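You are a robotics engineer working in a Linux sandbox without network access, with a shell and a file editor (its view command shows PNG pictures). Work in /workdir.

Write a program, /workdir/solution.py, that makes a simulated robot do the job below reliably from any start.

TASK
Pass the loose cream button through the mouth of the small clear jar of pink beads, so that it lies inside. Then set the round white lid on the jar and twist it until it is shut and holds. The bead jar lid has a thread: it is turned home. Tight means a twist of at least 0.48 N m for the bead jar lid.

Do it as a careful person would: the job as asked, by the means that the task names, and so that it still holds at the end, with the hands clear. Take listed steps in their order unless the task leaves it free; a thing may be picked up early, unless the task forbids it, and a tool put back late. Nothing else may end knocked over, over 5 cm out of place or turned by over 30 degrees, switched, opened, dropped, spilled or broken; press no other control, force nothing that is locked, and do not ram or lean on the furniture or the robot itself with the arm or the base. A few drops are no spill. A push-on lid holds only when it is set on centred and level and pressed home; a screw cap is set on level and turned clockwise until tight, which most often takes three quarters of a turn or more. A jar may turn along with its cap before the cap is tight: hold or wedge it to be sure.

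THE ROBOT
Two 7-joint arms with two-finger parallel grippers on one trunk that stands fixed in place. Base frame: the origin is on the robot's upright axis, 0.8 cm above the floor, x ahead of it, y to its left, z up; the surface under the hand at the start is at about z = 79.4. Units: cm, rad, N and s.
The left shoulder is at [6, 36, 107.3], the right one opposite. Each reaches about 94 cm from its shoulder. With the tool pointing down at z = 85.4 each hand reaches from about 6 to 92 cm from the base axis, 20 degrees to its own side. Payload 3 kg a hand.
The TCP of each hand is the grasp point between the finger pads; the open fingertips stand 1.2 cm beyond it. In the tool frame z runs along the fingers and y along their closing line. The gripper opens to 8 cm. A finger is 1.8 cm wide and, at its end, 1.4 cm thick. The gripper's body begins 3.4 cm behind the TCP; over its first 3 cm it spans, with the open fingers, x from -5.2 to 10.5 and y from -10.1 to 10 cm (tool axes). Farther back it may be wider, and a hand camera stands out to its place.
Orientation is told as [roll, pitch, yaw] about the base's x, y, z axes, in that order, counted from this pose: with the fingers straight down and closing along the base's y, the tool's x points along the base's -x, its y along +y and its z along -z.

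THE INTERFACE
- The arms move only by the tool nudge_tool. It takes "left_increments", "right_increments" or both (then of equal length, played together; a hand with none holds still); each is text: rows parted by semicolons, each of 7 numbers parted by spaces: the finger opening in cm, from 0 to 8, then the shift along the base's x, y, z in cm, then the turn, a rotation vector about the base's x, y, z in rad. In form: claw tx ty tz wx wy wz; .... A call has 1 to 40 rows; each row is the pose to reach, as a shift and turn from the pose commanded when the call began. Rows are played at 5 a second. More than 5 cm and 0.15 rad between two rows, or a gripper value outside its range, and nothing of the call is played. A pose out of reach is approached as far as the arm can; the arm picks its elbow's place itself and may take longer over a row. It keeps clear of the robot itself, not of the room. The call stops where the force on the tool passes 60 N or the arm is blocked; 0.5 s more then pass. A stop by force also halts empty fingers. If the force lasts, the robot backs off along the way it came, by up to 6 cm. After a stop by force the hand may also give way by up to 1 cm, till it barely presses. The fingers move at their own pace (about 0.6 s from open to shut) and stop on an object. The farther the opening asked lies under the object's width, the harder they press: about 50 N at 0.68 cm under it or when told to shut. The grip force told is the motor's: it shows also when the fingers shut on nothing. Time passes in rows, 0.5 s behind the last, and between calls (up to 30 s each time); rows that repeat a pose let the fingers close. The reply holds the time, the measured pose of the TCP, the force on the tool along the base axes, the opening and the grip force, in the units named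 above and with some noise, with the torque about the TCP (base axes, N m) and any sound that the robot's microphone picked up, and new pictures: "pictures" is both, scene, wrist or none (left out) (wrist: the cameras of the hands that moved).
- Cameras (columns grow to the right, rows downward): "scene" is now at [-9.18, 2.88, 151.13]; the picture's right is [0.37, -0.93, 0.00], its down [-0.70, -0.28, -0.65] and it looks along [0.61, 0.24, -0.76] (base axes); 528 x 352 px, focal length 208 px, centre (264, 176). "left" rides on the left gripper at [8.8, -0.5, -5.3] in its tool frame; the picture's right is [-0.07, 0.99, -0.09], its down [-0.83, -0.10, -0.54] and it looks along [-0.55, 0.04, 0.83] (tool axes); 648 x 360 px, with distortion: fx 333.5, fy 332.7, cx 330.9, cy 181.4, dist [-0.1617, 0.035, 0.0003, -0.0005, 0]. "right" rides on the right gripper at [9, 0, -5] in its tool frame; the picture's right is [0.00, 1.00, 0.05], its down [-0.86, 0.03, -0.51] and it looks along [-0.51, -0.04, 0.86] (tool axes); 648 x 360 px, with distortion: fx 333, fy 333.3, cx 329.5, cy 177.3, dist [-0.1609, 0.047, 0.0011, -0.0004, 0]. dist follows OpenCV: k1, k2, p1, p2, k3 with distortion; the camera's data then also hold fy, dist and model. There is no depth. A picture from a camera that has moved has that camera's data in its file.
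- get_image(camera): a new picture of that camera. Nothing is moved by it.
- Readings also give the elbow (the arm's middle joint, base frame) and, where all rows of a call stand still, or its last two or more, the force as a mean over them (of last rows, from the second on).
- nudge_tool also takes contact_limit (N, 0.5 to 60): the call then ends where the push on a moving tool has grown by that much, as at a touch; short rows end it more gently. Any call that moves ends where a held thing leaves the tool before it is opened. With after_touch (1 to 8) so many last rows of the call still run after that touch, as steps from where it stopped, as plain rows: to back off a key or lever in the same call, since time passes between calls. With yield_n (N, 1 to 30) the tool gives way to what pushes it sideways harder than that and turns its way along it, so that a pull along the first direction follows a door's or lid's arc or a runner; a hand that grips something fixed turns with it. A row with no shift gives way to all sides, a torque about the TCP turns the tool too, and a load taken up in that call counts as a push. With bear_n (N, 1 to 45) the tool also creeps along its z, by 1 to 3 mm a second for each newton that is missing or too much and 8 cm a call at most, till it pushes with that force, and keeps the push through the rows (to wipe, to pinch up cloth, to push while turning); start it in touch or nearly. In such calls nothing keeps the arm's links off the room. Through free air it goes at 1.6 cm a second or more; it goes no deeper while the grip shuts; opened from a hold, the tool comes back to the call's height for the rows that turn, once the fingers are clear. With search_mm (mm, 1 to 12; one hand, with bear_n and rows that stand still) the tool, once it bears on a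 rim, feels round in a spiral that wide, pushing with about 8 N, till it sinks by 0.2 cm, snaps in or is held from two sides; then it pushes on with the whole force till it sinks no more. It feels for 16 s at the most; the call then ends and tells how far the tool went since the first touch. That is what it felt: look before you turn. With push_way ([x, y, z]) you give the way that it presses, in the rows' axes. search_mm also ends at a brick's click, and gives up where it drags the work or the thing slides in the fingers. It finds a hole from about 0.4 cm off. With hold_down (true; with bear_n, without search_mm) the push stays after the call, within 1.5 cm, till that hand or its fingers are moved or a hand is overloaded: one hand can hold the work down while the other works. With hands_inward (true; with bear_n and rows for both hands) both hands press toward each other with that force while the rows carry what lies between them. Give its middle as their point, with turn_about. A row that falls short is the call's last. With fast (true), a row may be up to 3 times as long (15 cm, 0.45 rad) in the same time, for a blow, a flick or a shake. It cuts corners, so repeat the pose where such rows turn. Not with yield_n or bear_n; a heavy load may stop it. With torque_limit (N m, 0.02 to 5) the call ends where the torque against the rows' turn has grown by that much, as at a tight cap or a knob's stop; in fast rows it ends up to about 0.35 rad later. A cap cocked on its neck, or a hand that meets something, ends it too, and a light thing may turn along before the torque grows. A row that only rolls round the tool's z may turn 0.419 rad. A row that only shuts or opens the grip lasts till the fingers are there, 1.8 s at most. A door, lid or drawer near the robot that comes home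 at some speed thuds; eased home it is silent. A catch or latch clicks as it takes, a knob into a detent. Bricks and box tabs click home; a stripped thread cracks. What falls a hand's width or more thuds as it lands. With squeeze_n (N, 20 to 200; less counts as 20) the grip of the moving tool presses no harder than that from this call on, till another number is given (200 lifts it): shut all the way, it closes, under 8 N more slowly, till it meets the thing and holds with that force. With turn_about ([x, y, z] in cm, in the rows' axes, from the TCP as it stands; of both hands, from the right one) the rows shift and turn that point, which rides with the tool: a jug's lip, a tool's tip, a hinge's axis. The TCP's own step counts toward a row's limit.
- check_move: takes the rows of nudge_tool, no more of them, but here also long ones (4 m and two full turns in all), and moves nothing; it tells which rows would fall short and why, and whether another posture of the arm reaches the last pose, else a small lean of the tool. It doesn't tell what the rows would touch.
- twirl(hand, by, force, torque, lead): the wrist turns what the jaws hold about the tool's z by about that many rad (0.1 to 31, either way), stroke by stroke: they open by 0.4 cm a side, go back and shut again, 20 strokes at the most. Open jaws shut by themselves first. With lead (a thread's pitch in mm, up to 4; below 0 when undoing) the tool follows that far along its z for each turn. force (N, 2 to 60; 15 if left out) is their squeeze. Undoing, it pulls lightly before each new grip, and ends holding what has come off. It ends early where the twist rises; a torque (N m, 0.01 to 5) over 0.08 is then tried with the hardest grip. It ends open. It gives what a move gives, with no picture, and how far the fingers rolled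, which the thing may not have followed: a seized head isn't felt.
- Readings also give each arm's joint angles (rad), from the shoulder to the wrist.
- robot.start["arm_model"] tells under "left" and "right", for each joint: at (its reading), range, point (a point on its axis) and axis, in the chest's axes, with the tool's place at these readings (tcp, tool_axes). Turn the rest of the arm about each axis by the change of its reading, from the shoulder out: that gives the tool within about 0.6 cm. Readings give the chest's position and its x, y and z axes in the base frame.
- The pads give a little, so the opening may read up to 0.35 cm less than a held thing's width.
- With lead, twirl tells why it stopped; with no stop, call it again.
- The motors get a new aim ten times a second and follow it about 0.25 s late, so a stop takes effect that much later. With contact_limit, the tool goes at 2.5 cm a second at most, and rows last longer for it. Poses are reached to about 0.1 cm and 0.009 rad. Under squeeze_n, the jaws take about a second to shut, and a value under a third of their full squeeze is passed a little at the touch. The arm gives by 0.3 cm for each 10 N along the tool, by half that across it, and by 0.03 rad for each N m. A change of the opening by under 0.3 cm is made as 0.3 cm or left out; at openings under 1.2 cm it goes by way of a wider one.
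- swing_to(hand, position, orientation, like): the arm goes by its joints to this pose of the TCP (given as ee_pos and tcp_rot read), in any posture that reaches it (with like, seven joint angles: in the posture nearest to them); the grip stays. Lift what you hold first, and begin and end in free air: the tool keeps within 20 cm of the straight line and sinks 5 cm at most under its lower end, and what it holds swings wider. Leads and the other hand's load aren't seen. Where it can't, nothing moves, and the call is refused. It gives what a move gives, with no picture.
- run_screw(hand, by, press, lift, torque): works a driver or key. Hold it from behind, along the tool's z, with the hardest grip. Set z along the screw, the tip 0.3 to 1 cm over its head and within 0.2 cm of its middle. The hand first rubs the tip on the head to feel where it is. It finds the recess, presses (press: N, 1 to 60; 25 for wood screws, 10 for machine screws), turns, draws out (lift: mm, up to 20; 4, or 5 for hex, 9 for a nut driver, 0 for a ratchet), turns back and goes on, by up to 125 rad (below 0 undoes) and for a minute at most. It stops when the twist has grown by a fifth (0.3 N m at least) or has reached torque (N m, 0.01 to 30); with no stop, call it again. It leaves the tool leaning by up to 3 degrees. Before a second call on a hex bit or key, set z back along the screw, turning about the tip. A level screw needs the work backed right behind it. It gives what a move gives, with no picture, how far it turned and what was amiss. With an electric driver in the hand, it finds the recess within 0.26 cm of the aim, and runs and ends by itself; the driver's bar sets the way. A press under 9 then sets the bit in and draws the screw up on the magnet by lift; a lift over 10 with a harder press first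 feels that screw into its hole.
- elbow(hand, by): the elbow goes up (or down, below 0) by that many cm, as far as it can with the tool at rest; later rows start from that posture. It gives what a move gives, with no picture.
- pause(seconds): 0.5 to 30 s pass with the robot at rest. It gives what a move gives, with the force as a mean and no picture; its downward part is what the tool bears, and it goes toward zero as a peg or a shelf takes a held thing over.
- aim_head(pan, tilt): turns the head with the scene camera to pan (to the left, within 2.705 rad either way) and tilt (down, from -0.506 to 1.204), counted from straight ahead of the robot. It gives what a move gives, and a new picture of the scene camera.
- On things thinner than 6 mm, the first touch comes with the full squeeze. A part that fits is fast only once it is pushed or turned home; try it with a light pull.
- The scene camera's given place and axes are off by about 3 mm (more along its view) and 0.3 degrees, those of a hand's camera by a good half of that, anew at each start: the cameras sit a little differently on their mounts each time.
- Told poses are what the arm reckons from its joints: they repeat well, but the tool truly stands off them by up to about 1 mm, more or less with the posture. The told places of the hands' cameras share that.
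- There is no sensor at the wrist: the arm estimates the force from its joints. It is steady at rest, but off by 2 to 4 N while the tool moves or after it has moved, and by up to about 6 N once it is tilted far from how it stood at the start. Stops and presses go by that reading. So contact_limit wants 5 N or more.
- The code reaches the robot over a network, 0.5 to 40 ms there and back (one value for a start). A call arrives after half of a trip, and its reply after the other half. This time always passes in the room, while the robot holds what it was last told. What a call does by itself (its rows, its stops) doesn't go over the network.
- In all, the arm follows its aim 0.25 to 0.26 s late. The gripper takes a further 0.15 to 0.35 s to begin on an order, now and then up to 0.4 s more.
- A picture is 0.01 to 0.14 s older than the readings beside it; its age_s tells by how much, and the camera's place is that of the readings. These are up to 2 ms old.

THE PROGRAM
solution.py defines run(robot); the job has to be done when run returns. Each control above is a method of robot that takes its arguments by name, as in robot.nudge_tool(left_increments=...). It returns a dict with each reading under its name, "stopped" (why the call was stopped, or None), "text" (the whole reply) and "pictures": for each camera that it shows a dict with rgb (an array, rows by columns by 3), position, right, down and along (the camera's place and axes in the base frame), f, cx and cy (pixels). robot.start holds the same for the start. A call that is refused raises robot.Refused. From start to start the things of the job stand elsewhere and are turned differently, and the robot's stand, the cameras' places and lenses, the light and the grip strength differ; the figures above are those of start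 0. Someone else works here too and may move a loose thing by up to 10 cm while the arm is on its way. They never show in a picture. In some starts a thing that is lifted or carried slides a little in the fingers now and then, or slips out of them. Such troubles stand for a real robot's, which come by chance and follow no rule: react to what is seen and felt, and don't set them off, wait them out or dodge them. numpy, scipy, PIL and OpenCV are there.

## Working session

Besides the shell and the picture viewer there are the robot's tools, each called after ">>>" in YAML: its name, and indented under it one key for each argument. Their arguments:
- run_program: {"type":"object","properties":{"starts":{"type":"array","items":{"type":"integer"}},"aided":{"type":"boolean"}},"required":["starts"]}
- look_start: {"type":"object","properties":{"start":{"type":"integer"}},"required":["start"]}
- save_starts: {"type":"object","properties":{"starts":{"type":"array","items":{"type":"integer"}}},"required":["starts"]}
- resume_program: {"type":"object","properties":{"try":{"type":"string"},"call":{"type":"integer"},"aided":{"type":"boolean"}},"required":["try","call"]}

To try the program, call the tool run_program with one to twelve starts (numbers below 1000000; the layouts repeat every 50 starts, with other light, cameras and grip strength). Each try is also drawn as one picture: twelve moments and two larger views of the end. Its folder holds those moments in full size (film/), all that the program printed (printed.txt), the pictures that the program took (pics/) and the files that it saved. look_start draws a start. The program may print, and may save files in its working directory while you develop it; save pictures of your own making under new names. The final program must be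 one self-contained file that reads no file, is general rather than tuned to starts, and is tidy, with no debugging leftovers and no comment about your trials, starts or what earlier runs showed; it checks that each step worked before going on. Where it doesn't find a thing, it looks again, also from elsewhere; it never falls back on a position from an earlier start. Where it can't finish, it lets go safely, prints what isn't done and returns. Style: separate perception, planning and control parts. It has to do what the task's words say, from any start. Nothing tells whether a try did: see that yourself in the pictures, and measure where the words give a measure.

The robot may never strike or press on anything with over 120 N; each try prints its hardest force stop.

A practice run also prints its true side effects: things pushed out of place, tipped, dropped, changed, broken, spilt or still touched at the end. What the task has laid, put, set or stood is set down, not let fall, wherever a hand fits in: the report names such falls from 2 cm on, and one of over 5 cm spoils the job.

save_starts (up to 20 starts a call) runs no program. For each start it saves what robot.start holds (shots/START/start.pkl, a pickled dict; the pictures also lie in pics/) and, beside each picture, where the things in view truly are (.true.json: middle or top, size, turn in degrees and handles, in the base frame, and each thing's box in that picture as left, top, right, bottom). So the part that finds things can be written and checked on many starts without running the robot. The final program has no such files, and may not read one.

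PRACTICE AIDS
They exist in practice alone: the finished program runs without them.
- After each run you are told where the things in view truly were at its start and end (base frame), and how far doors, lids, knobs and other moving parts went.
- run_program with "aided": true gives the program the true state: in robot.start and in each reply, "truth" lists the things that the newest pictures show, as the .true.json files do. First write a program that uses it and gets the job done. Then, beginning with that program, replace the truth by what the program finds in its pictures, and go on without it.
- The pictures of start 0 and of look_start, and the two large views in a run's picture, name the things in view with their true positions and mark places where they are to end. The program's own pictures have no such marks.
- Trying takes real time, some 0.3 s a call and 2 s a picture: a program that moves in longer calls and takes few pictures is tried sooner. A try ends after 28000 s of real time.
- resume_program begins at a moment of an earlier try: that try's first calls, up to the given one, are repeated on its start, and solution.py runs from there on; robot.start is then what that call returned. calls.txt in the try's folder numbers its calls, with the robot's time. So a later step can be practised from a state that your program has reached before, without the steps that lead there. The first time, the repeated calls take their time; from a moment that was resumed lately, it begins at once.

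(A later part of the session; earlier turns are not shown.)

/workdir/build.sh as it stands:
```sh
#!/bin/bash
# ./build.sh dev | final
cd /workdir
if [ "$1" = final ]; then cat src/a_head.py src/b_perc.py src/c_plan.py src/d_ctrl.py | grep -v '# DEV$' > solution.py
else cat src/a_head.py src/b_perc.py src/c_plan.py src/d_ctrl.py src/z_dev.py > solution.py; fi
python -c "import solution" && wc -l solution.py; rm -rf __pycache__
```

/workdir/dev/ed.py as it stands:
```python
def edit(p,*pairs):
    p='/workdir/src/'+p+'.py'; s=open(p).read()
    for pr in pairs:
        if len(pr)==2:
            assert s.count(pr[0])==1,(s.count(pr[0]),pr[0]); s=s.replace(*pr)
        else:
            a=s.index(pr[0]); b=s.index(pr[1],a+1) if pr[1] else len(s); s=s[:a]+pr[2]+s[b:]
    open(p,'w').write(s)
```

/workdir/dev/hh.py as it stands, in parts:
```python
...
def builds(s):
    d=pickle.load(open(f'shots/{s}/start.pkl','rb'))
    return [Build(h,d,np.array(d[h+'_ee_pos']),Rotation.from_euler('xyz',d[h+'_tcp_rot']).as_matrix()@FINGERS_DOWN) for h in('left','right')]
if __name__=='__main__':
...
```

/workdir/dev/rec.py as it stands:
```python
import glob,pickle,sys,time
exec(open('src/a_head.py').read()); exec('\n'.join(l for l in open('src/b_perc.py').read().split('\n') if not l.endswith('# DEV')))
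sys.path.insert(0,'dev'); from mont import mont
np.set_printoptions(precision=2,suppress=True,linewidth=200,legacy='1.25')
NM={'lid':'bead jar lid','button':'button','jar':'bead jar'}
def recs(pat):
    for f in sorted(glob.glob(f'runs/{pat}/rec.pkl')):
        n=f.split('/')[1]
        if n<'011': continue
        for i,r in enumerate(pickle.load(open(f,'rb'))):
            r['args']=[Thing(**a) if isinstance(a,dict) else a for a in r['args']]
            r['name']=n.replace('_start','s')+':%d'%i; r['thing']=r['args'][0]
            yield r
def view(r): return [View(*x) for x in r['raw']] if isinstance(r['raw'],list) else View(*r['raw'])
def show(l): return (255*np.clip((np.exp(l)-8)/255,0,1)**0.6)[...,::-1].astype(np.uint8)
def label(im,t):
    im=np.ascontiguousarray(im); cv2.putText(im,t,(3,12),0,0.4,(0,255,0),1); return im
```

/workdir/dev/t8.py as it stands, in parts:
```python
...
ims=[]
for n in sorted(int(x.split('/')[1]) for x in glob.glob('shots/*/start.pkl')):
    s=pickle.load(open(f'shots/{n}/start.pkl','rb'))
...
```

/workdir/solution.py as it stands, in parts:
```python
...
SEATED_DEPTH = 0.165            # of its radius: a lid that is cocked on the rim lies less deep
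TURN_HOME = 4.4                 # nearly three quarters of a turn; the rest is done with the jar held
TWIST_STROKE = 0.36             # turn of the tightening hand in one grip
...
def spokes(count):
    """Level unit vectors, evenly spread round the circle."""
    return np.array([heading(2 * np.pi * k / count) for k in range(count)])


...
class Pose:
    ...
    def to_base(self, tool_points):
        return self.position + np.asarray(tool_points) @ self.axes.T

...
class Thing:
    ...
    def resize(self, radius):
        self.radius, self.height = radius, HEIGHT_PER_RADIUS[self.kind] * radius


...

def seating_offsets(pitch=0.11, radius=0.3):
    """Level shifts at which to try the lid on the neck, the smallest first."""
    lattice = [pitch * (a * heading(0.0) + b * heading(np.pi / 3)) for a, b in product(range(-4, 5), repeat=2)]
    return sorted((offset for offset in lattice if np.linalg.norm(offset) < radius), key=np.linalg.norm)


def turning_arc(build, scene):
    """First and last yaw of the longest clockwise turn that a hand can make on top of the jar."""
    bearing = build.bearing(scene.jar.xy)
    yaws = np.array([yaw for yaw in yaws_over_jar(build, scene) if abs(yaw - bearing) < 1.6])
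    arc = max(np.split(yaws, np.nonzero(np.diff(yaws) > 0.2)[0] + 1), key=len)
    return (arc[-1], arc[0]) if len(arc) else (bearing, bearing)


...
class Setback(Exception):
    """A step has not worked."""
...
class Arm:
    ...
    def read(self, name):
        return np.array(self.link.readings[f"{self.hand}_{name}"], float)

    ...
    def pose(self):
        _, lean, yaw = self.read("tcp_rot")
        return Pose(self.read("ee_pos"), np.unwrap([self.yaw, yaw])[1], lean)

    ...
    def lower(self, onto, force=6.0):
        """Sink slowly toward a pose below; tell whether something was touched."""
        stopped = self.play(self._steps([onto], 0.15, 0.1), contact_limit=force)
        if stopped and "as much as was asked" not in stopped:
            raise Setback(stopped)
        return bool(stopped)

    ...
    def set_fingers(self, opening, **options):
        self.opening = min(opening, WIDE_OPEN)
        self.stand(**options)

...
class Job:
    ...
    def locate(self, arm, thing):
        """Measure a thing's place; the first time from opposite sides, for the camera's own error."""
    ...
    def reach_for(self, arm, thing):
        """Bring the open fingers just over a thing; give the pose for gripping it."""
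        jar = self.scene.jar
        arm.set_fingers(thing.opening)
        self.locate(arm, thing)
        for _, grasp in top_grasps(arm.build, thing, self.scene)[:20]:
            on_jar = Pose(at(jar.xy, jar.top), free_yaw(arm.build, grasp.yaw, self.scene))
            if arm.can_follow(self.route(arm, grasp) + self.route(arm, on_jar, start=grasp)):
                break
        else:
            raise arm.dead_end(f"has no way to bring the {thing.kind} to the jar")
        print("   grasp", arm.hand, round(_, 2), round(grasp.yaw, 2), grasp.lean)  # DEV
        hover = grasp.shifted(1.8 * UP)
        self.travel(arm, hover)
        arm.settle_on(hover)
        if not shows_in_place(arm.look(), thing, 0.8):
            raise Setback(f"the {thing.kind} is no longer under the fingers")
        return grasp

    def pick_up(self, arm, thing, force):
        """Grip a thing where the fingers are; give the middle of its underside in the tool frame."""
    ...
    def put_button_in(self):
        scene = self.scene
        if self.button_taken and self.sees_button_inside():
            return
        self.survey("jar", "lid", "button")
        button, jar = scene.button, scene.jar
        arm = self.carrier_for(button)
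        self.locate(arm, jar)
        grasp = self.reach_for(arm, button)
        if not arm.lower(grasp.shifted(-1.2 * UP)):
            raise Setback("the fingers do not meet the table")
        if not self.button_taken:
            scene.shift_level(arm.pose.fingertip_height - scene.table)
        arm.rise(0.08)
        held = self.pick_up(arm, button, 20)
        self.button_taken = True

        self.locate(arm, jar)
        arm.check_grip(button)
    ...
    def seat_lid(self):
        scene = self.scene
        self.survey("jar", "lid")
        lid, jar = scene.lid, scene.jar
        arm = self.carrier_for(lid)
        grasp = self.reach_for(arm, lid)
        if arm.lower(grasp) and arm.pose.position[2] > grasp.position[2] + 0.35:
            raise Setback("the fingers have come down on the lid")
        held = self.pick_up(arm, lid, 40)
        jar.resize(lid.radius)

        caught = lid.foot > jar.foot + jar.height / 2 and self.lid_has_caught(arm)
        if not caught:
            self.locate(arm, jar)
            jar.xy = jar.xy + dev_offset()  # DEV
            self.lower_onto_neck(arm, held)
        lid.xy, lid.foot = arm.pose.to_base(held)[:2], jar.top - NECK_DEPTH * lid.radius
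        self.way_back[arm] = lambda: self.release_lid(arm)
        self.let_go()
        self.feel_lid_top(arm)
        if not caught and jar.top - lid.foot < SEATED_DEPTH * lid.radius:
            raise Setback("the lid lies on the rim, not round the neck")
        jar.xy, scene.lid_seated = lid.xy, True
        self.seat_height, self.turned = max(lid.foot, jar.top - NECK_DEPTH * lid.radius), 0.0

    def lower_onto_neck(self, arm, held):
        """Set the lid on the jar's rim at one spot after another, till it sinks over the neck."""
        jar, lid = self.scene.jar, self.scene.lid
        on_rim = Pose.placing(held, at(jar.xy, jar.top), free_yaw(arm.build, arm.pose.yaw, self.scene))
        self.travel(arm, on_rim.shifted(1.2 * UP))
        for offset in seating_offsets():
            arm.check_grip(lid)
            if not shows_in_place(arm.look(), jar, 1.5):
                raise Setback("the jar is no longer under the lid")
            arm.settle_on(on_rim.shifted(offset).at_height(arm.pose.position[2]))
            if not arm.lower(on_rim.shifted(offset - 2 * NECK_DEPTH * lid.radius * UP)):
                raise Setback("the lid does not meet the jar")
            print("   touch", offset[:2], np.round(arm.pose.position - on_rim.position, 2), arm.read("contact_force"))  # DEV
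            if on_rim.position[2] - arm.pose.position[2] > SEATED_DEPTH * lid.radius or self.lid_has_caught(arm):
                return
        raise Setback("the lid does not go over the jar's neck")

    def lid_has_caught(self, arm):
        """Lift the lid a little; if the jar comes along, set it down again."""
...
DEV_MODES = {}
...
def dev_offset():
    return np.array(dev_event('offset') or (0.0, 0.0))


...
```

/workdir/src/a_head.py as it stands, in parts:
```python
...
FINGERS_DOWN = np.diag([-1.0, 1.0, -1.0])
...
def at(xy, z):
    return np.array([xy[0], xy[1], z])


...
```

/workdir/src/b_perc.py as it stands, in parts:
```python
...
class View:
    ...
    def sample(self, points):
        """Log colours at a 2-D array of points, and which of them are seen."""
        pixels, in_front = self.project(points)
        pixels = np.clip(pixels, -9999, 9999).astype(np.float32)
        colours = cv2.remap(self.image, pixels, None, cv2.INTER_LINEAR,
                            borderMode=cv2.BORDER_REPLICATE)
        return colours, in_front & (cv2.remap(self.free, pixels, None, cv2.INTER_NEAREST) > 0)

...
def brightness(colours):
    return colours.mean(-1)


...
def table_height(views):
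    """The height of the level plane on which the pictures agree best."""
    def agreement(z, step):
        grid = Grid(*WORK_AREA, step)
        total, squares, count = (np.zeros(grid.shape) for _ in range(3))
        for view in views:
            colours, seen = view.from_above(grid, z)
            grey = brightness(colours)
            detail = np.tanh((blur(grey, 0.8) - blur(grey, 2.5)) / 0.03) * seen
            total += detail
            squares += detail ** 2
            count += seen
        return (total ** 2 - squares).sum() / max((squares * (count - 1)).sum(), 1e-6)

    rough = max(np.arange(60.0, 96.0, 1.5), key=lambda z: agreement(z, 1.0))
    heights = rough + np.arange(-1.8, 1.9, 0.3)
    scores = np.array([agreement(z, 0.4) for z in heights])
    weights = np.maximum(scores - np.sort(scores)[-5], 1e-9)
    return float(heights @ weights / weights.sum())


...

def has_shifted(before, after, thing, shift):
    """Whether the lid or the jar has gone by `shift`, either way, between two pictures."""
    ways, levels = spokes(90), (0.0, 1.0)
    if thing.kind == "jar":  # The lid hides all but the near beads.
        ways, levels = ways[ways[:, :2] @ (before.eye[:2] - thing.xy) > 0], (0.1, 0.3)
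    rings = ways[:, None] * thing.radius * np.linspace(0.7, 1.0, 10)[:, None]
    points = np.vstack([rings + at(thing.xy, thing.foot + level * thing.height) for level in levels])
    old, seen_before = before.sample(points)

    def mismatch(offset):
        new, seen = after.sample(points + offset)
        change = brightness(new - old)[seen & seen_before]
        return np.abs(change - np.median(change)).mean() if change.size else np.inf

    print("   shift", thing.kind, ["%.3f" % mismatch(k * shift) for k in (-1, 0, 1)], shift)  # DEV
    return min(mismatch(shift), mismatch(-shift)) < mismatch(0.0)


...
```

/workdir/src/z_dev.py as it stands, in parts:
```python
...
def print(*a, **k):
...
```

```bash
cd /workdir; python - <<'E'
import re,numpy as np
np.set_printoptions(precision=2,suppress=True,linewidth=200)
prev=None
for l in open('runs/028_start5/log.txt'):
    p=l.split(None,5)
    if p[2]!='nudge' or not 524<=int(p[0])<=640: continue
    ar=re.findall(r'\[([-\d\. e]*)\]',l)
    row=np.array(ar[0].split(),float); pos=np.array(ar[1].split(),float); rot=np.array(ar[2].split(),float)
    T=eval(re.search(r'\[\[.*?\]\]',l).group(0))
    print(p[0],row[1:4],pos,rot,ar[3],'lid',T[0],'jar',T[2], 'T' if 'as much' in l else '')
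E
```

```text
524 [ 2.32 -4.53 -0.25] [ 46.67 -10.26  92.24] [-0.01 -0.    2.14] 1.  1.9 0.2 lid [46.7, -10.2, 91.3] jar [46.7, -10.3, 84.8] 
525 [-0.02 -0.02 -1.06] [ 46.64 -10.23  91.14] [0.01 0.   2.14] 1.  1.3 1.9 lid [46.6, -10.2, 90.2] jar [46.7, -10.3, 84.8] 
528 [ 0.02 -0.04  0.  ] [ 46.64 -10.25  91.15] [ 0.   -0.01  2.13] 2.  2.  1.1 lid [46.6, -10.2, 90.2] jar [46.7, -10.3, 84.8] 
529 [ 0.01 -0.03 -2.44] [ 46.74 -10.3   89.94] [-0.    0.    2.14] 2.5 2.  1.3 lid [46.7, -10.2, 89.0] jar [46.8, -10.3, 84.8] T
532 [0.  0.  0.8] [ 46.69 -10.33  90.72] [-0.    0.    2.14]  1.6 -1.  -1.2 lid [46.7, -10.2, 89.7] jar [46.8, -10.3, 84.8] 
537 [-0.09  0.14  0.  ] [ 46.6  -10.21  90.82] [ 0.   -0.    2.14]  1.7 -1.5 -1.1 lid [46.6, -10.1, 89.8] jar [46.8, -10.3, 84.8] 
538 [-0.    0.03 -2.11] [ 46.67 -10.17  89.94] [ 0.   -0.    2.14] 0.4 0.7 3.2 lid [46.6, -10.1, 89.0] jar [46.8, -10.3, 84.8] T
541 [0.  0.  0.8] [ 46.61 -10.2   90.77] [ 0.   -0.    2.14]  1.5  1.5 -0.2 lid [46.6, -10.1, 89.8] jar [46.8, -10.3, 84.8] 
546 [ 0.1  -0.17  0.  ] [ 46.74 -10.38  90.74] [-0.    0.    2.14] 0.  2.5 0.  lid [46.7, -10.3, 89.8] jar [46.8, -10.3, 84.8] 
547 [-0.03  0.01  0.01] [ 46.62 -10.36  90.74] [0.   0.   2.14]  1.6  1.8 -0.6 lid [46.6, -10.3, 89.8] jar [46.8, -10.3, 84.8] 
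548 [ 0.09 -0.01  0.01] [ 46.73 -10.35  90.75] [0.   0.   2.13] 3.  1.9 1.  lid [46.7, -10.3, 89.8] jar [46.8, -10.3, 84.8] 
549 [-0.02 -0.02 -2.04] [ 46.78 -10.36  89.91] [0.   0.   2.13]  2.2 -0.5  2.2 lid [46.7, -10.3, 88.9] jar [46.8, -10.3, 84.8] T
552 [0.  0.  0.8] [ 46.74 -10.36  90.71] [0.   0.   2.13] -0.2  1.3 -1.  lid [46.7, -10.3, 89.8] jar [46.8, -10.3, 84.8] 
557 [-0.21  0.07  0.  ] [ 46.55 -10.35  90.73] [0.   0.   2.14]  1.2 -0.2 -0.1 lid [46.5, -10.3, 89.7] jar [46.8, -10.3, 84.8] 
558 [-0.01  0.07 -0.03] [ 46.56 -10.25  90.71] [0.   0.   2.14]  1.2 -0.2  0.1 lid [46.5, -10.1, 89.7] jar [46.8, -10.3, 84.8] 
559 [-0.02 -0.03 -0.01] [ 46.55 -10.25  90.71] [0.   0.   2.13]  1.7 -0.5 -0.2 lid [46.5, -10.2, 89.7] jar [46.8, -10.3, 84.8] 
560 [-0.01 -0.03 -2.  ] [ 46.58 -10.24  89.94] [0.   0.   2.13]  1.3 -0.7  3.  lid [46.5, -10.1, 89.0] jar [46.8, -10.3, 84.8] T
563 [0.  0.  0.8] [ 46.5  -10.33  90.79] [0.   0.   2.13]  0.7 -0.3 -1.  lid [46.5, -10.2, 89.8] jar [46.8, -10.3, 84.8] 
568 [ 0.1  -0.04  0.  ] [ 46.63 -10.29  90.76] [0.   0.   2.13]  0.7  1.7 -0.8 lid [46.6, -10.2, 89.8] jar [46.8, -10.3, 84.8] 
569 [-0.03 -0.08  0.  ] [ 46.62 -10.42  90.74] [0.   0.   2.14] 0.8 1.8 0.2 lid [46.6, -10.3, 89.8] jar [46.8, -10.3, 84.8] 
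570 [-0.02  0.05  0.02] [ 46.62 -10.4   90.74] [0.   0.   2.14] 0.7 1.8 0.2 lid [46.6, -10.3, 89.8] jar [46.8, -10.3, 84.8] 
571 [-0.02  0.03 -2.03] [ 46.59 -10.39  89.94] [0.   0.   2.13] 2.2 0.5 1.1 lid [46.5, -10.3, 89.0] jar [46.8, -10.3, 84.8] T
574 [0.  0.  0.8] [ 46.58 -10.39  90.72] [0.   0.   2.13] 0.9 1.6 0.9 lid [46.5, -10.3, 89.7] jar [46.8, -10.3, 84.8] 
579 [0.14 0.19 0.  ] [ 46.66 -10.14  90.74] [0.   0.   2.14]  0.2 -0.3  0.2 lid [46.6, -10.1, 89.8] jar [46.8, -10.3, 84.8] 
580 [ 0.05 -0.04  0.03] [ 46.77 -10.25  90.77] [0.   0.   2.13] -1.6  1.4 -0.1 lid [46.7, -10.2, 89.8] jar [46.8, -10.3, 84.8] 
581 [-0.06  0.07  0.  ] [ 46.66 -10.16  90.75] [0.   0.   2.13]  1.1 -0.3  0.9 lid [46.6, -10.1, 89.8] jar [46.8, -10.3, 84.8] 
582 [ 0.05 -0.02 -2.04] [ 46.71 -10.12  89.96] [0.   0.   2.14]  1.9 -0.1  2.4 lid [46.7, -10.0, 89.0] jar [46.8, -10.3, 84.8] T
585 [0.  0.  0.8] [ 46.67 -10.14  90.72] [0.   0.   2.14]  1.4  1.  -1.6 lid [46.6, -10.0, 89.8] jar [46.8, -10.3, 84.8] 
590 [ 0.08 -0.14  0.  ] [ 46.77 -10.34  90.72] [0.   0.   2.13]  2.1  3.1 -0.1 lid [46.7, -10.2, 89.7] jar [46.8, -10.3, 84.8] 
591 [-0.01  0.06 -0.01] [ 46.76 -10.21  90.72] [0.   0.   2.14]  1.   2.3 -0.6 lid [46.7, -10.1, 89.7] jar [46.8, -10.3, 84.8] 
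592 [ 0.   -0.07 -0.01] [ 46.76 -10.36  90.72] [0.   0.   2.13] 1.4 1.6 0.3 lid [46.7, -10.3, 89.8] jar [46.8, -10.3, 84.8] 
593 [ 0.    0.08 -2.01] [ 46.72 -10.26  89.95] [0.   0.   2.13] 0.7 2.5 3.6 lid [46.7, -10.2, 89.0] jar [46.9, -10.3, 84.8] T
596 [0.  0.  0.8] [ 46.74 -10.29  90.74] [0.   0.   2.13]  0.4  0.5 -1.8 lid [46.7, -10.2, 89.8] jar [46.9, -10.3, 84.8] 
601 [-0.09  0.19  0.  ] [ 46.68 -10.07  90.75] [0.   0.   2.14] 1.1 0.8 1.8 lid [46.6, -10.0, 89.8] jar [46.9, -10.3, 84.8] 
602 [-0.03 -0.02 -0.02] [ 46.7  -10.09  90.74] [0.   0.   2.14] 0.4 0.9 1.9 lid [46.6, -10.0, 89.7] jar [46.9, -10.3, 84.8] 
603 [-0.05  0.   -0.01] [ 46.57 -10.12  90.76] [-0.01 -0.01  2.13] 1.3 0.6 0.  lid [46.5, -10.0, 89.8] jar [46.9, -10.3, 84.8] 
604 [ 0.08  0.03 -2.05] [ 46.61 -10.09  89.93] [0.   0.   2.13] -0.3 -0.1  1.5 lid [46.6, -10.0, 89.0] jar [46.9, -10.3, 84.8] T
607 [0.  0.  0.8] [ 46.59 -10.12  90.73] [0.   0.   2.13]  1.1  2.6 -1.5 lid [46.6, -10.0, 89.8] jar [46.9, -10.3, 84.8] 
612 [ 0.06 -0.35  0.  ] [ 46.67 -10.47  90.71] [0.   0.   2.14] 0.2 1.  1.5 lid [46.6, -10.4, 89.7] jar [46.9, -10.3, 84.8] 
613 [-0.02  0.   -2.  ] [ 46.72 -10.43  89.93] [0.   0.   2.14] -0.4 -1.   2.8 lid [46.7, -10.3, 89.0] jar [46.9, -10.3, 84.8] T
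616 [0.  0.  0.8] [ 46.65 -10.45  90.69] [0.   0.   2.13] -0.6  0.9  1.1 lid [46.6, -10.3, 89.7] jar [46.9, -10.3, 84.8] 
621 [-0.17  0.27  0.  ] [ 46.51 -10.2   90.68] [0.   0.   2.14] -0.5  0.4  0.7 lid [46.5, -10.1, 89.7] jar [46.9, -10.3, 84.8] 
622 [-0.02  0.02  0.01] [ 46.51 -10.17  90.8 ] [0.   0.   2.13]  0.4 -0.3  0.1 lid [46.5, -10.1, 89.8] jar [46.9, -10.3, 84.8] 
623 [-0.02 -0.01 -2.09] [ 46.48 -10.17  89.94] [0.   0.   2.13] -0.2  1.7  1.3 lid [46.4, -10.1, 89.0] jar [46.9, -10.3, 84.8] T
626 [0.  0.  0.8] [ 46.47 -10.18  90.73] [0.   0.   2.13] 0.7 0.6 0.9 lid [46.4, -10.1, 89.8] jar [46.9, -10.3, 84.8] 
631 [ 0.01 -0.19  0.  ] [ 46.46 -10.39  90.71] [0.   0.   2.14] -0.9  2.5  0.  lid [46.4, -10.3, 89.7] jar [46.9, -10.3, 84.8] 
632 [0.03 0.02 0.01] [ 46.46 -10.33  90.73] [0.   0.   2.13] 0.2 0.  0.  lid [46.4, -10.2, 89.7] jar [46.9, -10.3, 84.8] 
633 [ 0.03 -0.04 -0.01] [ 46.58 -10.33  90.75] [0.   0.   2.14] 0.4 0.8 0.4 lid [46.5, -10.2, 89.8] jar [46.9, -10.3, 84.8] 
634 [-0.09 -0.04 -2.04] [ 46.53 -10.35  89.93] [0.   0.   2.14] 0.9 0.8 3.8 lid [46.5, -10.2, 89.0] jar [47.0, -10.3, 84.8] T
637 [0.  0.  0.8] [ 46.46 -10.41  90.75] [0.   0.   2.14]  1.3 -0.2 -1.5 lid [46.4, -10.3, 89.8] jar [47.0, -10.3, 84.8] 
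```

```bash
cd /workdir && python - <<'E'
exec(open('/workdir/dev/ed.py').read())
edit('c_plan',('def seating_offsets(','def turning_arc(',''))
edit('a_head',('''TURN_HOME =''','''SEATING_PLAY = 0.13             # between the spots at which the lid is tried on the neck
TURN_HOME ='''))
edit('d_ctrl',
('''        arm.set_fingers(thing.opening)
        self.locate(arm, thing)
''','''        arm.set_fingers(thing.opening)
'''),
('''        self.locate(arm, jar)
        grasp = self.reach_for(arm, button)
''','''        self.locate(arm, jar)
        self.locate(arm, button)
        grasp = self.reach_for(arm, button)
'''),
('''        grasp = self.reach_for(arm, lid)
''','''        lid.xy, lid.foot = arm.pose.to_base(held)''','''        self.locate(arm, lid)
        covered = lid.foot > jar.foot + jar.height / 2
        if not covered:
            jar.resize(lid.radius)
            self.locate(arm, jar)
        grasp = self.reach_for(arm, lid)
        if arm.lower(grasp) and arm.pose.position[2] > grasp.position[2] + 0.35:
            raise Setback("the fingers have come down on the lid")
        held = self.pick_up(arm, lid, 40)
        jar.resize(lid.radius)

        caught = covered and self.lid_has_caught(arm)
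        if not caught:
            if covered:
                self.locate(arm, jar)
            jar.xy = jar.xy + dev_offset()  # DEV
            self.lower_onto_neck(arm, held)
'''),
('for offset in seating_offsets():','for offset in (np.zeros(3), *SEATING_PLAY * spokes(6)):'))
E
./build.sh dev && cat >> solution.py <<'E'
DEV_MODES.update({(46.7,-10.3):{('carry lid',2):1}, (42.3,-5.1):{('offset',1):(0.5,0.4)}, (52.9,6.4):{('carry lid',1):1}, (53.9,1.4):{('offset',1):(0.3,0.1),('carry lid',3):1}})
E
```

```text
1447 solution.py
```

>>> run_program:
  starts: [61,55,58,59]
  aided: true

```text
start 61: the program ran to its end; ended at 399 s after 286 calls; force stops 0; side effects: none; picture: runs/029_start61/film.png
truly, at the start (base frame, cm): button middle [64.2, 22.7, 75.1], turned -63.0 degrees; bead jar top [52.9, 6.3, 75.3], turned 118.0 degrees; bead jar middle [52.9, 6.3, 78.1], turned 118.0 degrees; tumbler middle [59.3, 39.7, 79.6], turned -106.0 degrees; bead jar lid middle [65.7, -11.8, 75.5], turned -143.0 degrees; round greeting stamp middle [82.6, -32.3, 75.6], turned 94.0 degrees; stamp positioner lid middle [82.4, -33.8, 76.0], turned to -0.0 degrees (shut 0.0, open 174.0); garden stamp case middle [78.5, 47.8, 75.4], turned -84.0 degrees; stamp positioner middle [83.1, -33.8, 75.4], turned -86.0 degrees; garden stamp case spine middle [77.8, 55.2, 75.2], turned to 90.0 degrees (shut 0.0, open 90.0); tea stamp case spine middle [91.8, 30.8, 76.2], turned to -0.0 degrees (shut 0.0, open 90.0); tea stamp case sleeve middle [92.2, 24.3, 76.9], turned to -0.0 degrees (shut 0.0, open 5.0); red ink pad lid middle [79.4, -49.5, 76.4], turned to -0.0 degrees (shut 0.0, open 118.0); tea stamp case lid middle [92.3, 23.9, 76.7], turned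 to -0.0 degrees (shut 0.0, open 90.0); red ink pad middle [79.5, -49.5, 75.5], turned -87.0 degrees; tea stamp case middle [92.2, 24.2, 75.8], turned -86.0 degrees
truly, at the end (base frame, cm): button middle [53.2, 7.2, 77.9], turned -10.0 degrees; bead jar top [52.8, 6.1, 75.3], turned 117.0 degrees; bead jar middle [52.8, 6.1, 78.1], turned 117.0 degrees
truly, parts that move: stamp positioner lid turns from 0 (shut) to 174 (open) degrees: -0 at the start, -0 to -0 on the way, -0 at the end; garden stamp case spine turns from 0 (shut) to 90 (open) degrees: 90 at the start, 90 to 90 on the way, 90 at the end; tea stamp case spine turns from 0 (shut) to 90 (open) degrees: -0 at the start, -0 to -0 on the way, -0 at the end; tea stamp case sleeve turns from 0 (shut) to 5 (open) degrees: -0 at the start, -0 to -0 on the way, -0 at the end; red ink pad lid turns from 0 (shut) to 118 (open) degrees: -0 at the start, -0 to -0 on the way, -0 at the end; tea stamp case lid turns from 0 (shut) to 90 (open) degrees: -0 at the start, -0 to -0 on the way, -0 at the end; month stamp case spine turns from 0 (shut) to 90 (open) degrees: -0 at the start, -0 to -0 on the way, -0 at the end; garden stamp case sleeve turns from 0 (shut) to 5 (open) degrees: -0 at the start, -0 to -0 on the way, -0 at the end
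Setback in putting the button into the jar: the button is no longer under the fingers
   !! 109.8 ['stopped in row 6 (left hand): the held thing left the tool; the commanded pose is now the measured one']
Setback in putting the button into the jar: stopped in row 6 (left hand): the held thing left the tool; the commanded pose is now the measured one
   !! inject carry lid 1
Setback in setting the lid on the jar: injected: the held thing left the tool
   !! 172.8 ['stopped in row 20 (right hand): the held thing left the tool; the commanded pose is now the measured one']
Setback in setting the lid on the jar: stopped in row 20 (right hand): the held thing left the tool; the commanded pose is now the measured one
   !! clings
The lid is tightened with 0.77 N m.
The job is done.

start 55: the program ran to its end; ended at 357 s after 333 calls; force stops 0; side effects: none; picture: runs/029_start55/film.png
truly, at the start (base frame, cm): button middle [54.4, -5.5, 81.5], turned -23.0 degrees; bead jar top [46.7, -10.3, 81.8], turned -97.0 degrees; bead jar middle [46.7, -10.3, 84.8], turned -97.0 degrees; tumbler middle [57.0, 14.0, 86.1], turned 17.0 degrees; bead jar lid middle [50.2, -23.5, 82.0], turned -52.0 degrees
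truly, at the end (base frame, cm): button middle [46.9, -10.6, 84.7], turned -90.0 degrees; bead jar top [46.8, -10.2, 81.8], turned -97.0 degrees; bead jar middle [46.8, -10.2, 84.8], turned -97.0 degrees; red ink pad lid middle [56.4, -65.7, 82.9], turned to -0.0 degrees (shut 0.0, open 118.0)
truly, parts that move: red ink pad lid turns from 0 (shut) to 118 (open) degrees: -0 at the start, -0 to -0 on the way, -0 at the end; stamp positioner lid turns from 0 (shut) to 174 (open) degrees: -0 at the start, -0 to -0 on the way, -0 at the end; blue ink pad lid turns from 0 (shut) to 118 (open) degrees: -0 at the start, -0 to -0 on the way, -0 at the end; garden stamp case spine turns from 0 (shut) to 90 (open) degrees: 90 at the start, 90 to 90 on the way, 90 at the end; month stamp case spine turns from 0 (shut) to 90 (open) degrees: -0 at the start, -0 to -0 on the way, -0 at the end; tea stamp case lid turns from 0 (shut) to 90 (open) degrees: -0 at the start, -0 to -0 on the way, -0 at the end; tea stamp case sleeve turns from 0 (shut) to 5 (open) degrees: -0 at the start, -0 to -0 on the way, -0 at the end; month stamp case lid turns from 0 (shut) to 90 (open) degrees: -0 at the start, -0 to -0 on the way, -0 at the end
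Setback in putting the button into the jar: the button is no longer under the fingers
   !! 122.9 ['stopped in row 8 (left hand): the held thing left the tool; the commanded pose is now the measured one']
Setback in putting the button into the jar: stopped in row 8 (left hand): the held thing left the tool; the commanded pose is now the measured one
   !! inject carry lid 2
Setback in setting the lid on the jar: injected: the held thing left the tool
Setback in setting the lid on the jar: the lid does not go over the jar's neck
   !! 263.7 ['heard: thud', 'stopped in row 6 (right hand): the held thing left the tool; the commanded pose is now the measured one']
Setback in setting the lid on the jar: stopped in row 6 (right hand): the held thing left the tool; the commanded pose is now the measured one
Setback in setting the lid on the jar: the lid is no longer under the fingers
Setback in setting the lid on the jar: the lid is no longer under the fingers
Setback in setting the lid on the jar: the lid is no longer under the fingers
Setback in setting the lid on the jar: the lid is no longer under the fingers
Setback in setting the lid on the jar: the lid is no longer under the fingers
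Not done: setting the lid on the jar, turning the lid home, tightening the lid

start 58: the program ran to its end; ended at 536 s after 442 calls; force stops 0; side effects: none; picture: runs/029_start58/film.png
truly, at the start (base frame, cm): button middle [61.4, 1.5, 80.7], turned 64.0 degrees; bead jar top [42.3, -5.1, 80.9], turned 10.0 degrees; bead jar middle [42.3, -5.1, 84.0], turned 10.0 degrees; tumbler middle [56.4, 19.5, 85.2], turned 160.0 degrees; bead jar lid middle [58.9, -13.1, 81.1], turned -43.0 degrees; round greeting stamp middle [78.9, -37.2, 81.3], turned 96.0 degrees; stamp positioner lid middle [78.7, -38.8, 81.7], turned to -0.0 degrees (shut 0.0, open 174.0); stamp positioner middle [79.5, -38.7, 81.1], turned -84.0 degrees; grid paper pad middle [80.9, 8.6, 80.9], turned -84.0 degrees; December stamp middle [86.4, 8.0, 81.6], turned -125.0 degrees; tea stamp case sleeve middle [87.6, 24.5, 82.7], turned to -0.0 degrees (shut 0.0, open 5.0); tea stamp case lid middle [87.6, 24.0, 82.5], turned to -0.0 degrees (shut 0.0, open 90.0); tea stamp case middle [87.6, 24.4, 81.5], turned -84.0 degrees; sailboat stamp middle [88.4, 6.7, 82.2], turned 55.0 degrees; red ink pad lid middle [76.7, -55.7, 82.1], turned to -0.0 degrees (shut 0.0, open 118.0); red ink pad middle [76.8, -55.7, 81.2], turned -75.0 degrees
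truly, at the end (base frame, cm): button middle [43.2, -5.8, 83.8], turned -119.0 degrees; bead jar top [42.5, -5.2, 80.9], turned -7.0 degrees; bead jar middle [42.5, -5.2, 84.0], turned -7.0 degrees
truly, parts that move: stamp positioner lid turns from 0 (shut) to 174 (open) degrees: -0 at the start, -0 to -0 on the way, -0 at the end; tea stamp case sleeve turns from 0 (shut) to 5 (open) degrees: -0 at the start, -0 to -0 on the way, -0 at the end; tea stamp case lid turns from 0 (shut) to 90 (open) degrees: -0 at the start, -0 to -0 on the way, -0 at the end; red ink pad lid turns from 0 (shut) to 118 (open) degrees: -0 at the start, -0 to -0 on the way, -0 at the end; month stamp case spine turns from 0 (shut) to 90 (open) degrees: -0 at the start, -0 to -0 on the way, -0 at the end; month stamp case lid turns from 0 (shut) to 90 (open) degrees: -0 at the start, -0 to -0 on the way, -0 at the end
   !! 78.9 ['stopped in row 9 (left hand): the held thing left the tool; the commanded pose is now the measured one']
Setback in putting the button into the jar: stopped in row 9 (left hand): the held thing left the tool; the commanded pose is now the measured one
   !! inject offset 1
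Setback in setting the lid on the jar: the lid does not go over the jar's neck
The lid is tightened with 0.90 N m.
The job is done.

start 59: the program ran to its end; ended at 303 s after 244 calls; force stops 0; side effects: none; picture: runs/029_start59/film.png
truly, at the start (base frame, cm): button middle [59.7, 35.4, 70.0], turned -92.0 degrees; bead jar top [53.9, 1.4, 70.3], turned -145.0 degrees; bead jar middle [53.9, 1.4, 72.9], turned -145.0 degrees; tumbler middle [49.0, 53.0, 74.5], turned -179.0 degrees; garden stamp case middle [72.1, 41.6, 70.4], turned -83.0 degrees; garden stamp case spine middle [71.2, 48.7, 70.2], turned to 90.0 degrees (shut 0.0, open 90.0); bead jar lid middle [53.4, -11.4, 70.4], turned -86.0 degrees; garden stamp case sleeve middle [70.4, 55.6, 70.1], turned to -0.0 degrees (shut 0.0, open 5.0); garden stamp case lid middle [70.3, 56.1, 70.3], turned to 90.0 degrees (shut 0.0, open 90.0); desk mat middle [82.3, 49.8, 70.0], turned -84.0 degrees; tea stamp case spine middle [85.1, 25.8, 71.1], turned to -0.0 degrees (shut 0.0, open 90.0); round greeting stamp middle [78.0, -34.6, 70.6], turned 96.0 degrees; moth stamp middle [87.8, 44.4, 70.2], turned -86.0 degrees; stamp positioner lid middle [77.8, -36.1, 70.9], turned to -0.0 degrees (shut 0.0, open 174.0); tea stamp case sleeve middle [85.7, 19.6, 71.8], turned to -0.0 degrees (shut 0.0, open 5.0); grid paper pad middle [79.8, 5.6, 70.3], turned -84.0 degrees
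truly, at the end (base frame, cm): button middle [54.1, 1.7, 72.8], turned -43.0 degrees; bead jar top [54.0, 1.3, 70.3], turned -145.0 degrees; bead jar middle [54.0, 1.3, 72.9], turned -145.0 degrees
truly, parts that move: garden stamp case spine turns from 0 (shut) to 90 (open) degrees: 90 at the start, 90 to 90 on the way, 90 at the end; garden stamp case sleeve turns from 0 (shut) to 5 (open) degrees: -0 at the start, -0 to -0 on the way, -0 at the end; garden stamp case lid turns from 0 (shut) to 90 (open) degrees: 90 at the start, 90 to 90 on the way, 90 at the end; tea stamp case spine turns from 0 (shut) to 90 (open) degrees: -0 at the start, -0 to -0 on the way, -0 at the end; stamp positioner lid turns from 0 (shut) to 174 (open) degrees: -0 at the start, -0 to -0 on the way, -0 at the end; tea stamp case sleeve turns from 0 (shut) to 5 (open) degrees: -0 at the start, -0 to -0 on the way, -0 at the end; month stamp case spine turns from 0 (shut) to 90 (open) degrees: -0 at the start, -0 to -0 on the way, -0 at the end; tea stamp case lid turns from 0 (shut) to 90 (open) degrees: -0 at the start, -0 to -0 on the way, -0 at the end
   !! inject offset 1
   !! inject carry lid 3
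Setback in setting the lid on the jar: injected: the held thing left the tool
Setback in setting the lid on the jar: the lid is no longer where it was
Setback in setting the lid on the jar: the lid is no longer under the fingers
Setback in setting the lid on the jar: the lid is no longer under the fingers
Setback in setting the lid on the jar: the lid is no longer under the fingers
Setback in setting the lid on the jar: the lid is no longer under the fingers
Setback in setting the lid on the jar: the lid is no longer under the fingers
Setback in setting the lid on the jar: the lid is no longer under the fingers
Not done: setting the lid on the jar, turning the lid home, tightening the lid
```

```bash
cd /workdir; for s in 55 59; do echo == $s; sed -n '/ok: putting/,$p' runs/029_start$s/dev.txt | grep -vE "mouth|shift|in place jar" | cut -c1-150 | tail -24 | head -14; done; python - <<'E'
exec(open('dev/rec.py').read())
ims=[]
for s in (55,59):
    L=list(recs(f'029_start{s}'))
    for f in ('fit_outline','shows_in_place'):
        r=[r for r in L if r['f']==f and r['thing'].kind=='lid'][-1]
        ims.append(label(show(view(r).image),r['name']))
cv2.imwrite('dev/a.png',np.vstack([np.hstack(ims[:2]),np.hstack(ims[2:])]))
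E
```

```text
== 55
Setback in setting the lid on the jar: the lid is no longer under the fingers
   check: right hand would fall short: row 7, 8 (row 7: joint 2, 7 at its end (1 is at the shoulder); short by 0.3 cm and 0.489 rad; another posture o
   locate lid err [-0.    0.03] dia 5.59 [5.5, 5.5, 1.3] z 81.31 82.59 [81.3, 82.6] [-0.08  0.26]
   check: right hand would fall short: row 7, 8 (row 7: joint 2, 7 at its end (1 is at the shoulder); short by 0.4 cm and 0.489 rad; another posture o
   locate jar err [0.01 0.02] dia 5.59 [5.5, 5.5, 7.0] z 81.31 88.35 [81.3, 88.3] [-0.08  0.26]
   grasp right 0.09 2.52 0.0
   in place lid None
Setback in setting the lid on the jar: the lid is no longer under the fingers
   check: right hand would fall short: row 7, 8 (row 7: joint 2, 7 at its end (1 is at the shoulder); short by 0.3 cm and 0.489 rad; another posture o
   locate lid err [-0.02  0.05] dia 5.59 [5.5, 5.5, 1.3] z 81.31 82.59 [81.3, 82.6] [-0.08  0.26]
   check: right hand would fall short: row 7, 8 (row 7: joint 2, 7 at its end (1 is at the shoulder); short by 0.4 cm and 0.489 rad; another posture o
   locate jar err [-0.01  0.01] dia 5.59 [5.5, 5.5, 7.0] z 81.31 88.36 [81.3, 88.3] [-0.08  0.26]
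   grasp right 0.05 2.52 0.0
   in place lid None
== 59
   in place lid None
Setback in setting the lid on the jar: the lid is no longer under the fingers
   locate lid err [-0.01 -0.04] dia 4.73 [4.9, 4.9, 1.1] z 75.8 76.92 [75.2, 77.5] [-0.09  0.02]
   grasp left 2.0 -0.62 0.0
   in place lid None
Setback in setting the lid on the jar: the lid is no longer under the fingers
   locate lid err [-0.02 -0.  ] dia 4.72 [4.9, 4.9, 1.1] z 75.8 76.92 [75.2, 77.5] [-0.09  0.02]
   grasp left 2.0 -0.62 0.0
   in place lid None
Setback in setting the lid on the jar: the lid is no longer under the fingers
   locate lid err [ 0.   -0.01] dia 4.72 [4.9, 4.9, 1.1] z 75.8 76.92 [75.2, 77.5] [-0.09  0.02]
   grasp left 2.0 -0.62 0.0
   in place lid None
Setback in setting the lid on the jar: the lid is no longer under the fingers
```

View /workdir/dev/a.png

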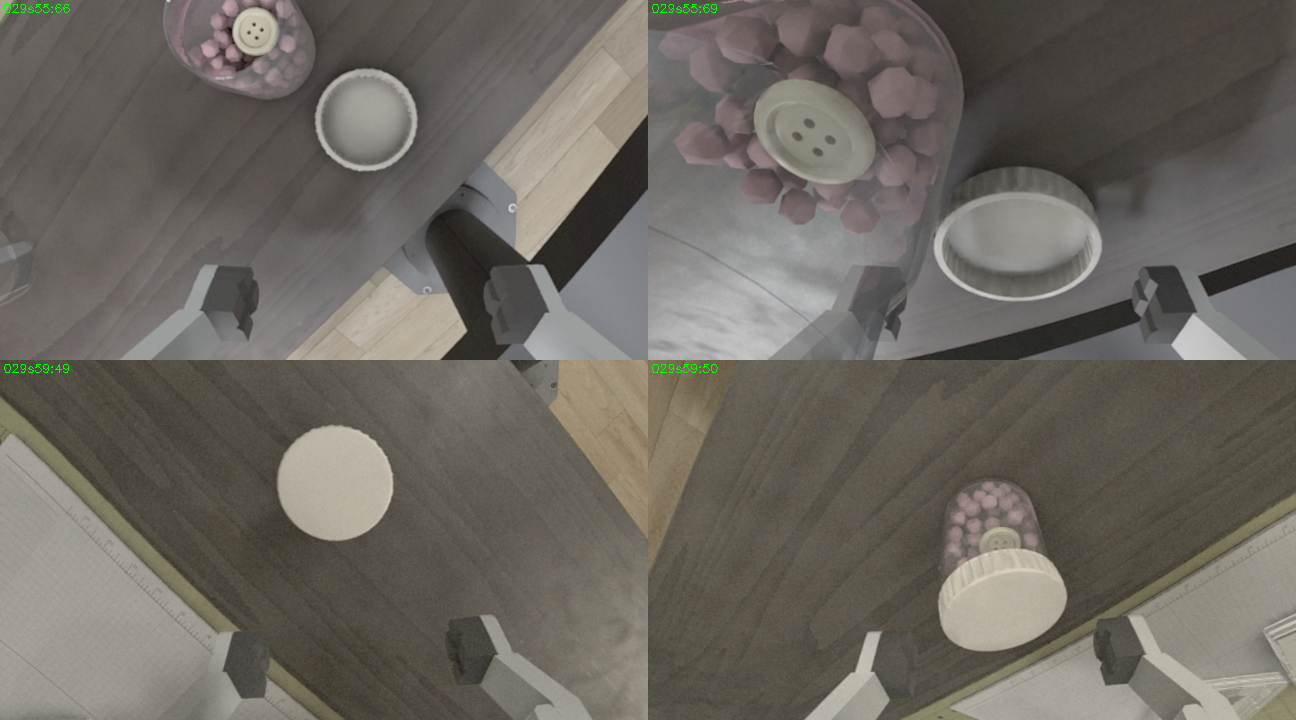

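```bash
cd /workdir && cat > dev/slips.py <<'E'
import re,sys,glob,numpy as np
from scipy.spatial.transform import Rotation as R
for f in sorted(glob.glob(f'runs/{sys.argv[1]}/log.txt')):
    ev=[];cur=None
    for l in open(f):
        p=l.split(None,5)
        if p[2]!='nudge': continue
        ar=re.findall(r'\[([-\d\. e+]*)\]',l)
        row=np.array(ar[0].split(),float); pos=np.array(ar[1].split(),float); rot=np.array(ar[2].split(),float)
        gap=float(re.search(r'\] ([\d\.]+) \[',l).group(1))
        if 'bear_n\': 15' in l: break
        if 'squeeze_n' in l: cur=dict(k='L' if gap>4 else 'B',t=float(p[1]),pos=pos,x=None,s=''); ev.append(cur)
        if row[0]!=0: cur=None
        if cur is None: continue
        if 'left the tool' in l or gap<1:
            cur['s']+='(SLIP t%.0f up%.0f far%.0f)'%(float(p[1])-cur['t'],pos[2]-cur['pos'][2],np.linalg.norm((pos-cur['pos'])[:2])); cur=None; continue
        m=re.search(r'\[\[.*?\]\]',l)
        if not m: continue
        T=eval(m.group(0))
        if len(T)<3: continue
        v=(np.array(T[0] if cur['k']=='L' else T[1])-pos)@(R.from_euler('xyz',rot).as_matrix()@np.diag([-1,1,-1]))
        if cur['x'] is None: cur['x']=v
        if np.abs(v-cur['x']).max()>0.25: cur['s']+='(slide %.1f/%.1f t%.0f)'%(*(v-cur['x'])[::2],float(p[1])-cur['t']); cur['x']=v
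    print(f.split('/')[1],*[e['k']+e['s'] for e in ev])
E
python dev/slips.py '02[1236789]*'
```

```text
021_start2 B(SLIP t5 up10 far22) B L L
021_start3 B B L L
021_start4 B L L
021_start6 B L L
022_start1 B L L
022_start13 B L L
022_start14 B L
022_start17 B L L
022_start30 B L L
022_start53 B L L
023_start103 B(SLIP t3 up10 far8) B L L
023_start14 B L L L L L L
023_start19 B L L
023_start20 B L L
023_start25 B(SLIP t15 up8 far10) L L
023_start27 B L L
023_start33 B L L
023_start7 B L L
026_start11 B B L L L L L L L L
026_start12 B(SLIP t4 up10 far9) B(SLIP t2 up9 far2) B L L
026_start5 B L
026_start50
026_start8 B L
026_start9 B L L
028_start11 B L L L L L L L L
028_start5 B(SLIP t8 up10 far9) B L L(slide -0.8/0.0 t5) L L L
028_start50 B L L
028_start8 B L L
029_start55 B(SLIP t12 up7 far10) L L(slide -0.0/0.3 t62)(SLIP t64 up9 far0)
029_start58 B(SLIP t2 up9 far3) B L L L
029_start59 B L
029_start61 B(SLIP t9 up9 far16) L L L L
```

```bash
cd /workdir
python - <<'E'
exec(open('/workdir/dev/ed.py').read())
edit('b_perc',('def has_shifted(','''def shows_hollow(view, lid):
    """Whether a lid that is seen from right above lies on its back, with a shade inside its edge."""
    radii = lid.radius * np.linspace(0.6, 1.1, 26)
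    colours, _ = view.sample(at(lid.xy, lid.top) + spokes(36)[:, None] * radii[:, None])
    grey = ndimage.gaussian_filter1d(brightness(colours), 1.0, axis=1)
    rise = (grey - np.minimum.accumulate(grey, axis=1)).max(1)
    print("   hollow", round(float(np.median(rise)), 2))  # DEV
    return np.median(rise) > 0.12


def has_shifted('''))
E
python - <<'E'
exec(open('dev/rec.py').read())
out={}
for r in recs('02[369]*'):
    if r['f']!='fit_outline' or r['thing'].kind!='lid' or r['result'] is None: continue
    lid=replace(r['thing'],xy=r['result'][0]+(0.25,0.15),radius=r['result'][1]); v=view(r)
    radii = lid.radius * np.linspace(0.6, 1.1, 26)
    colours, _ = v.sample(at(lid.xy, lid.top) + spokes(36)[:, None] * radii[:, None])
    grey = ndimage.gaussian_filter1d(brightness(colours), 1.0, axis=1)
    rise = (grey - np.minimum.accumulate(grey, axis=1)).max(1)
    out.setdefault(r['name'].split(':')[0],[]).append('%.2f'%np.median(rise))
for k,v in out.items(): print(k,*v)
L=[]
for f in glob.glob('shots/*/start.pkl'):
    s=pickle.load(open(f,'rb'))
    for h in('left','right'):
        ax=Rotation.from_euler('xyz',s[h+'_tcp_rot']).as_matrix()@FINGERS_DOWN; c=s['pictures'][h]
        a=c['along']@ax; L.append([*((np.array(c['position'])-s[h+'_ee_pos'])@ax),np.arctan2(-a[0],a[2])])
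print(np.percentile(L,[0,10,50,90,100],axis=0))
E
```

```text
023s103 0.06 0.04 0.03
023s14 0.05 0.05 0.02 0.03
023s19 0.07 0.08 0.09 0.04
023s20 0.06 0.06 0.04 0.05
023s25 0.04 0.08 0.02 0.02
023s27 0.04 0.01 0.02
023s33 0.10 0.05 0.05
023s7 0.08 0.06 0.05 0.06
026s11 0.05 0.04 0.61 0.55 0.56 0.99 1.00 1.00 0.52
026s12 0.05 0.06 0.03 0.03
026s5 0.05
026s8 0.05 0.05
026s9 0.03 0.06 0.05 0.03 0.04 0.03 0.03
029s55 0.05 0.90 0.87 0.86 0.87 0.88 0.77
029s58 0.05 0.05 0.03 0.02
029s59 0.06 0.07 0.04 0.05 0.05 0.05 0.06 0.06
029s61 0.05 0.06 0.07 0.03 0.03
[[ 8.15 -0.61 -5.46  0.51]
 [ 8.42 -0.41 -5.38  0.52]
 [ 8.78  0.13 -5.08  0.59]
 [ 9.24  0.49 -4.85  0.66]
 [ 9.45  0.68 -4.68  0.68]]
```

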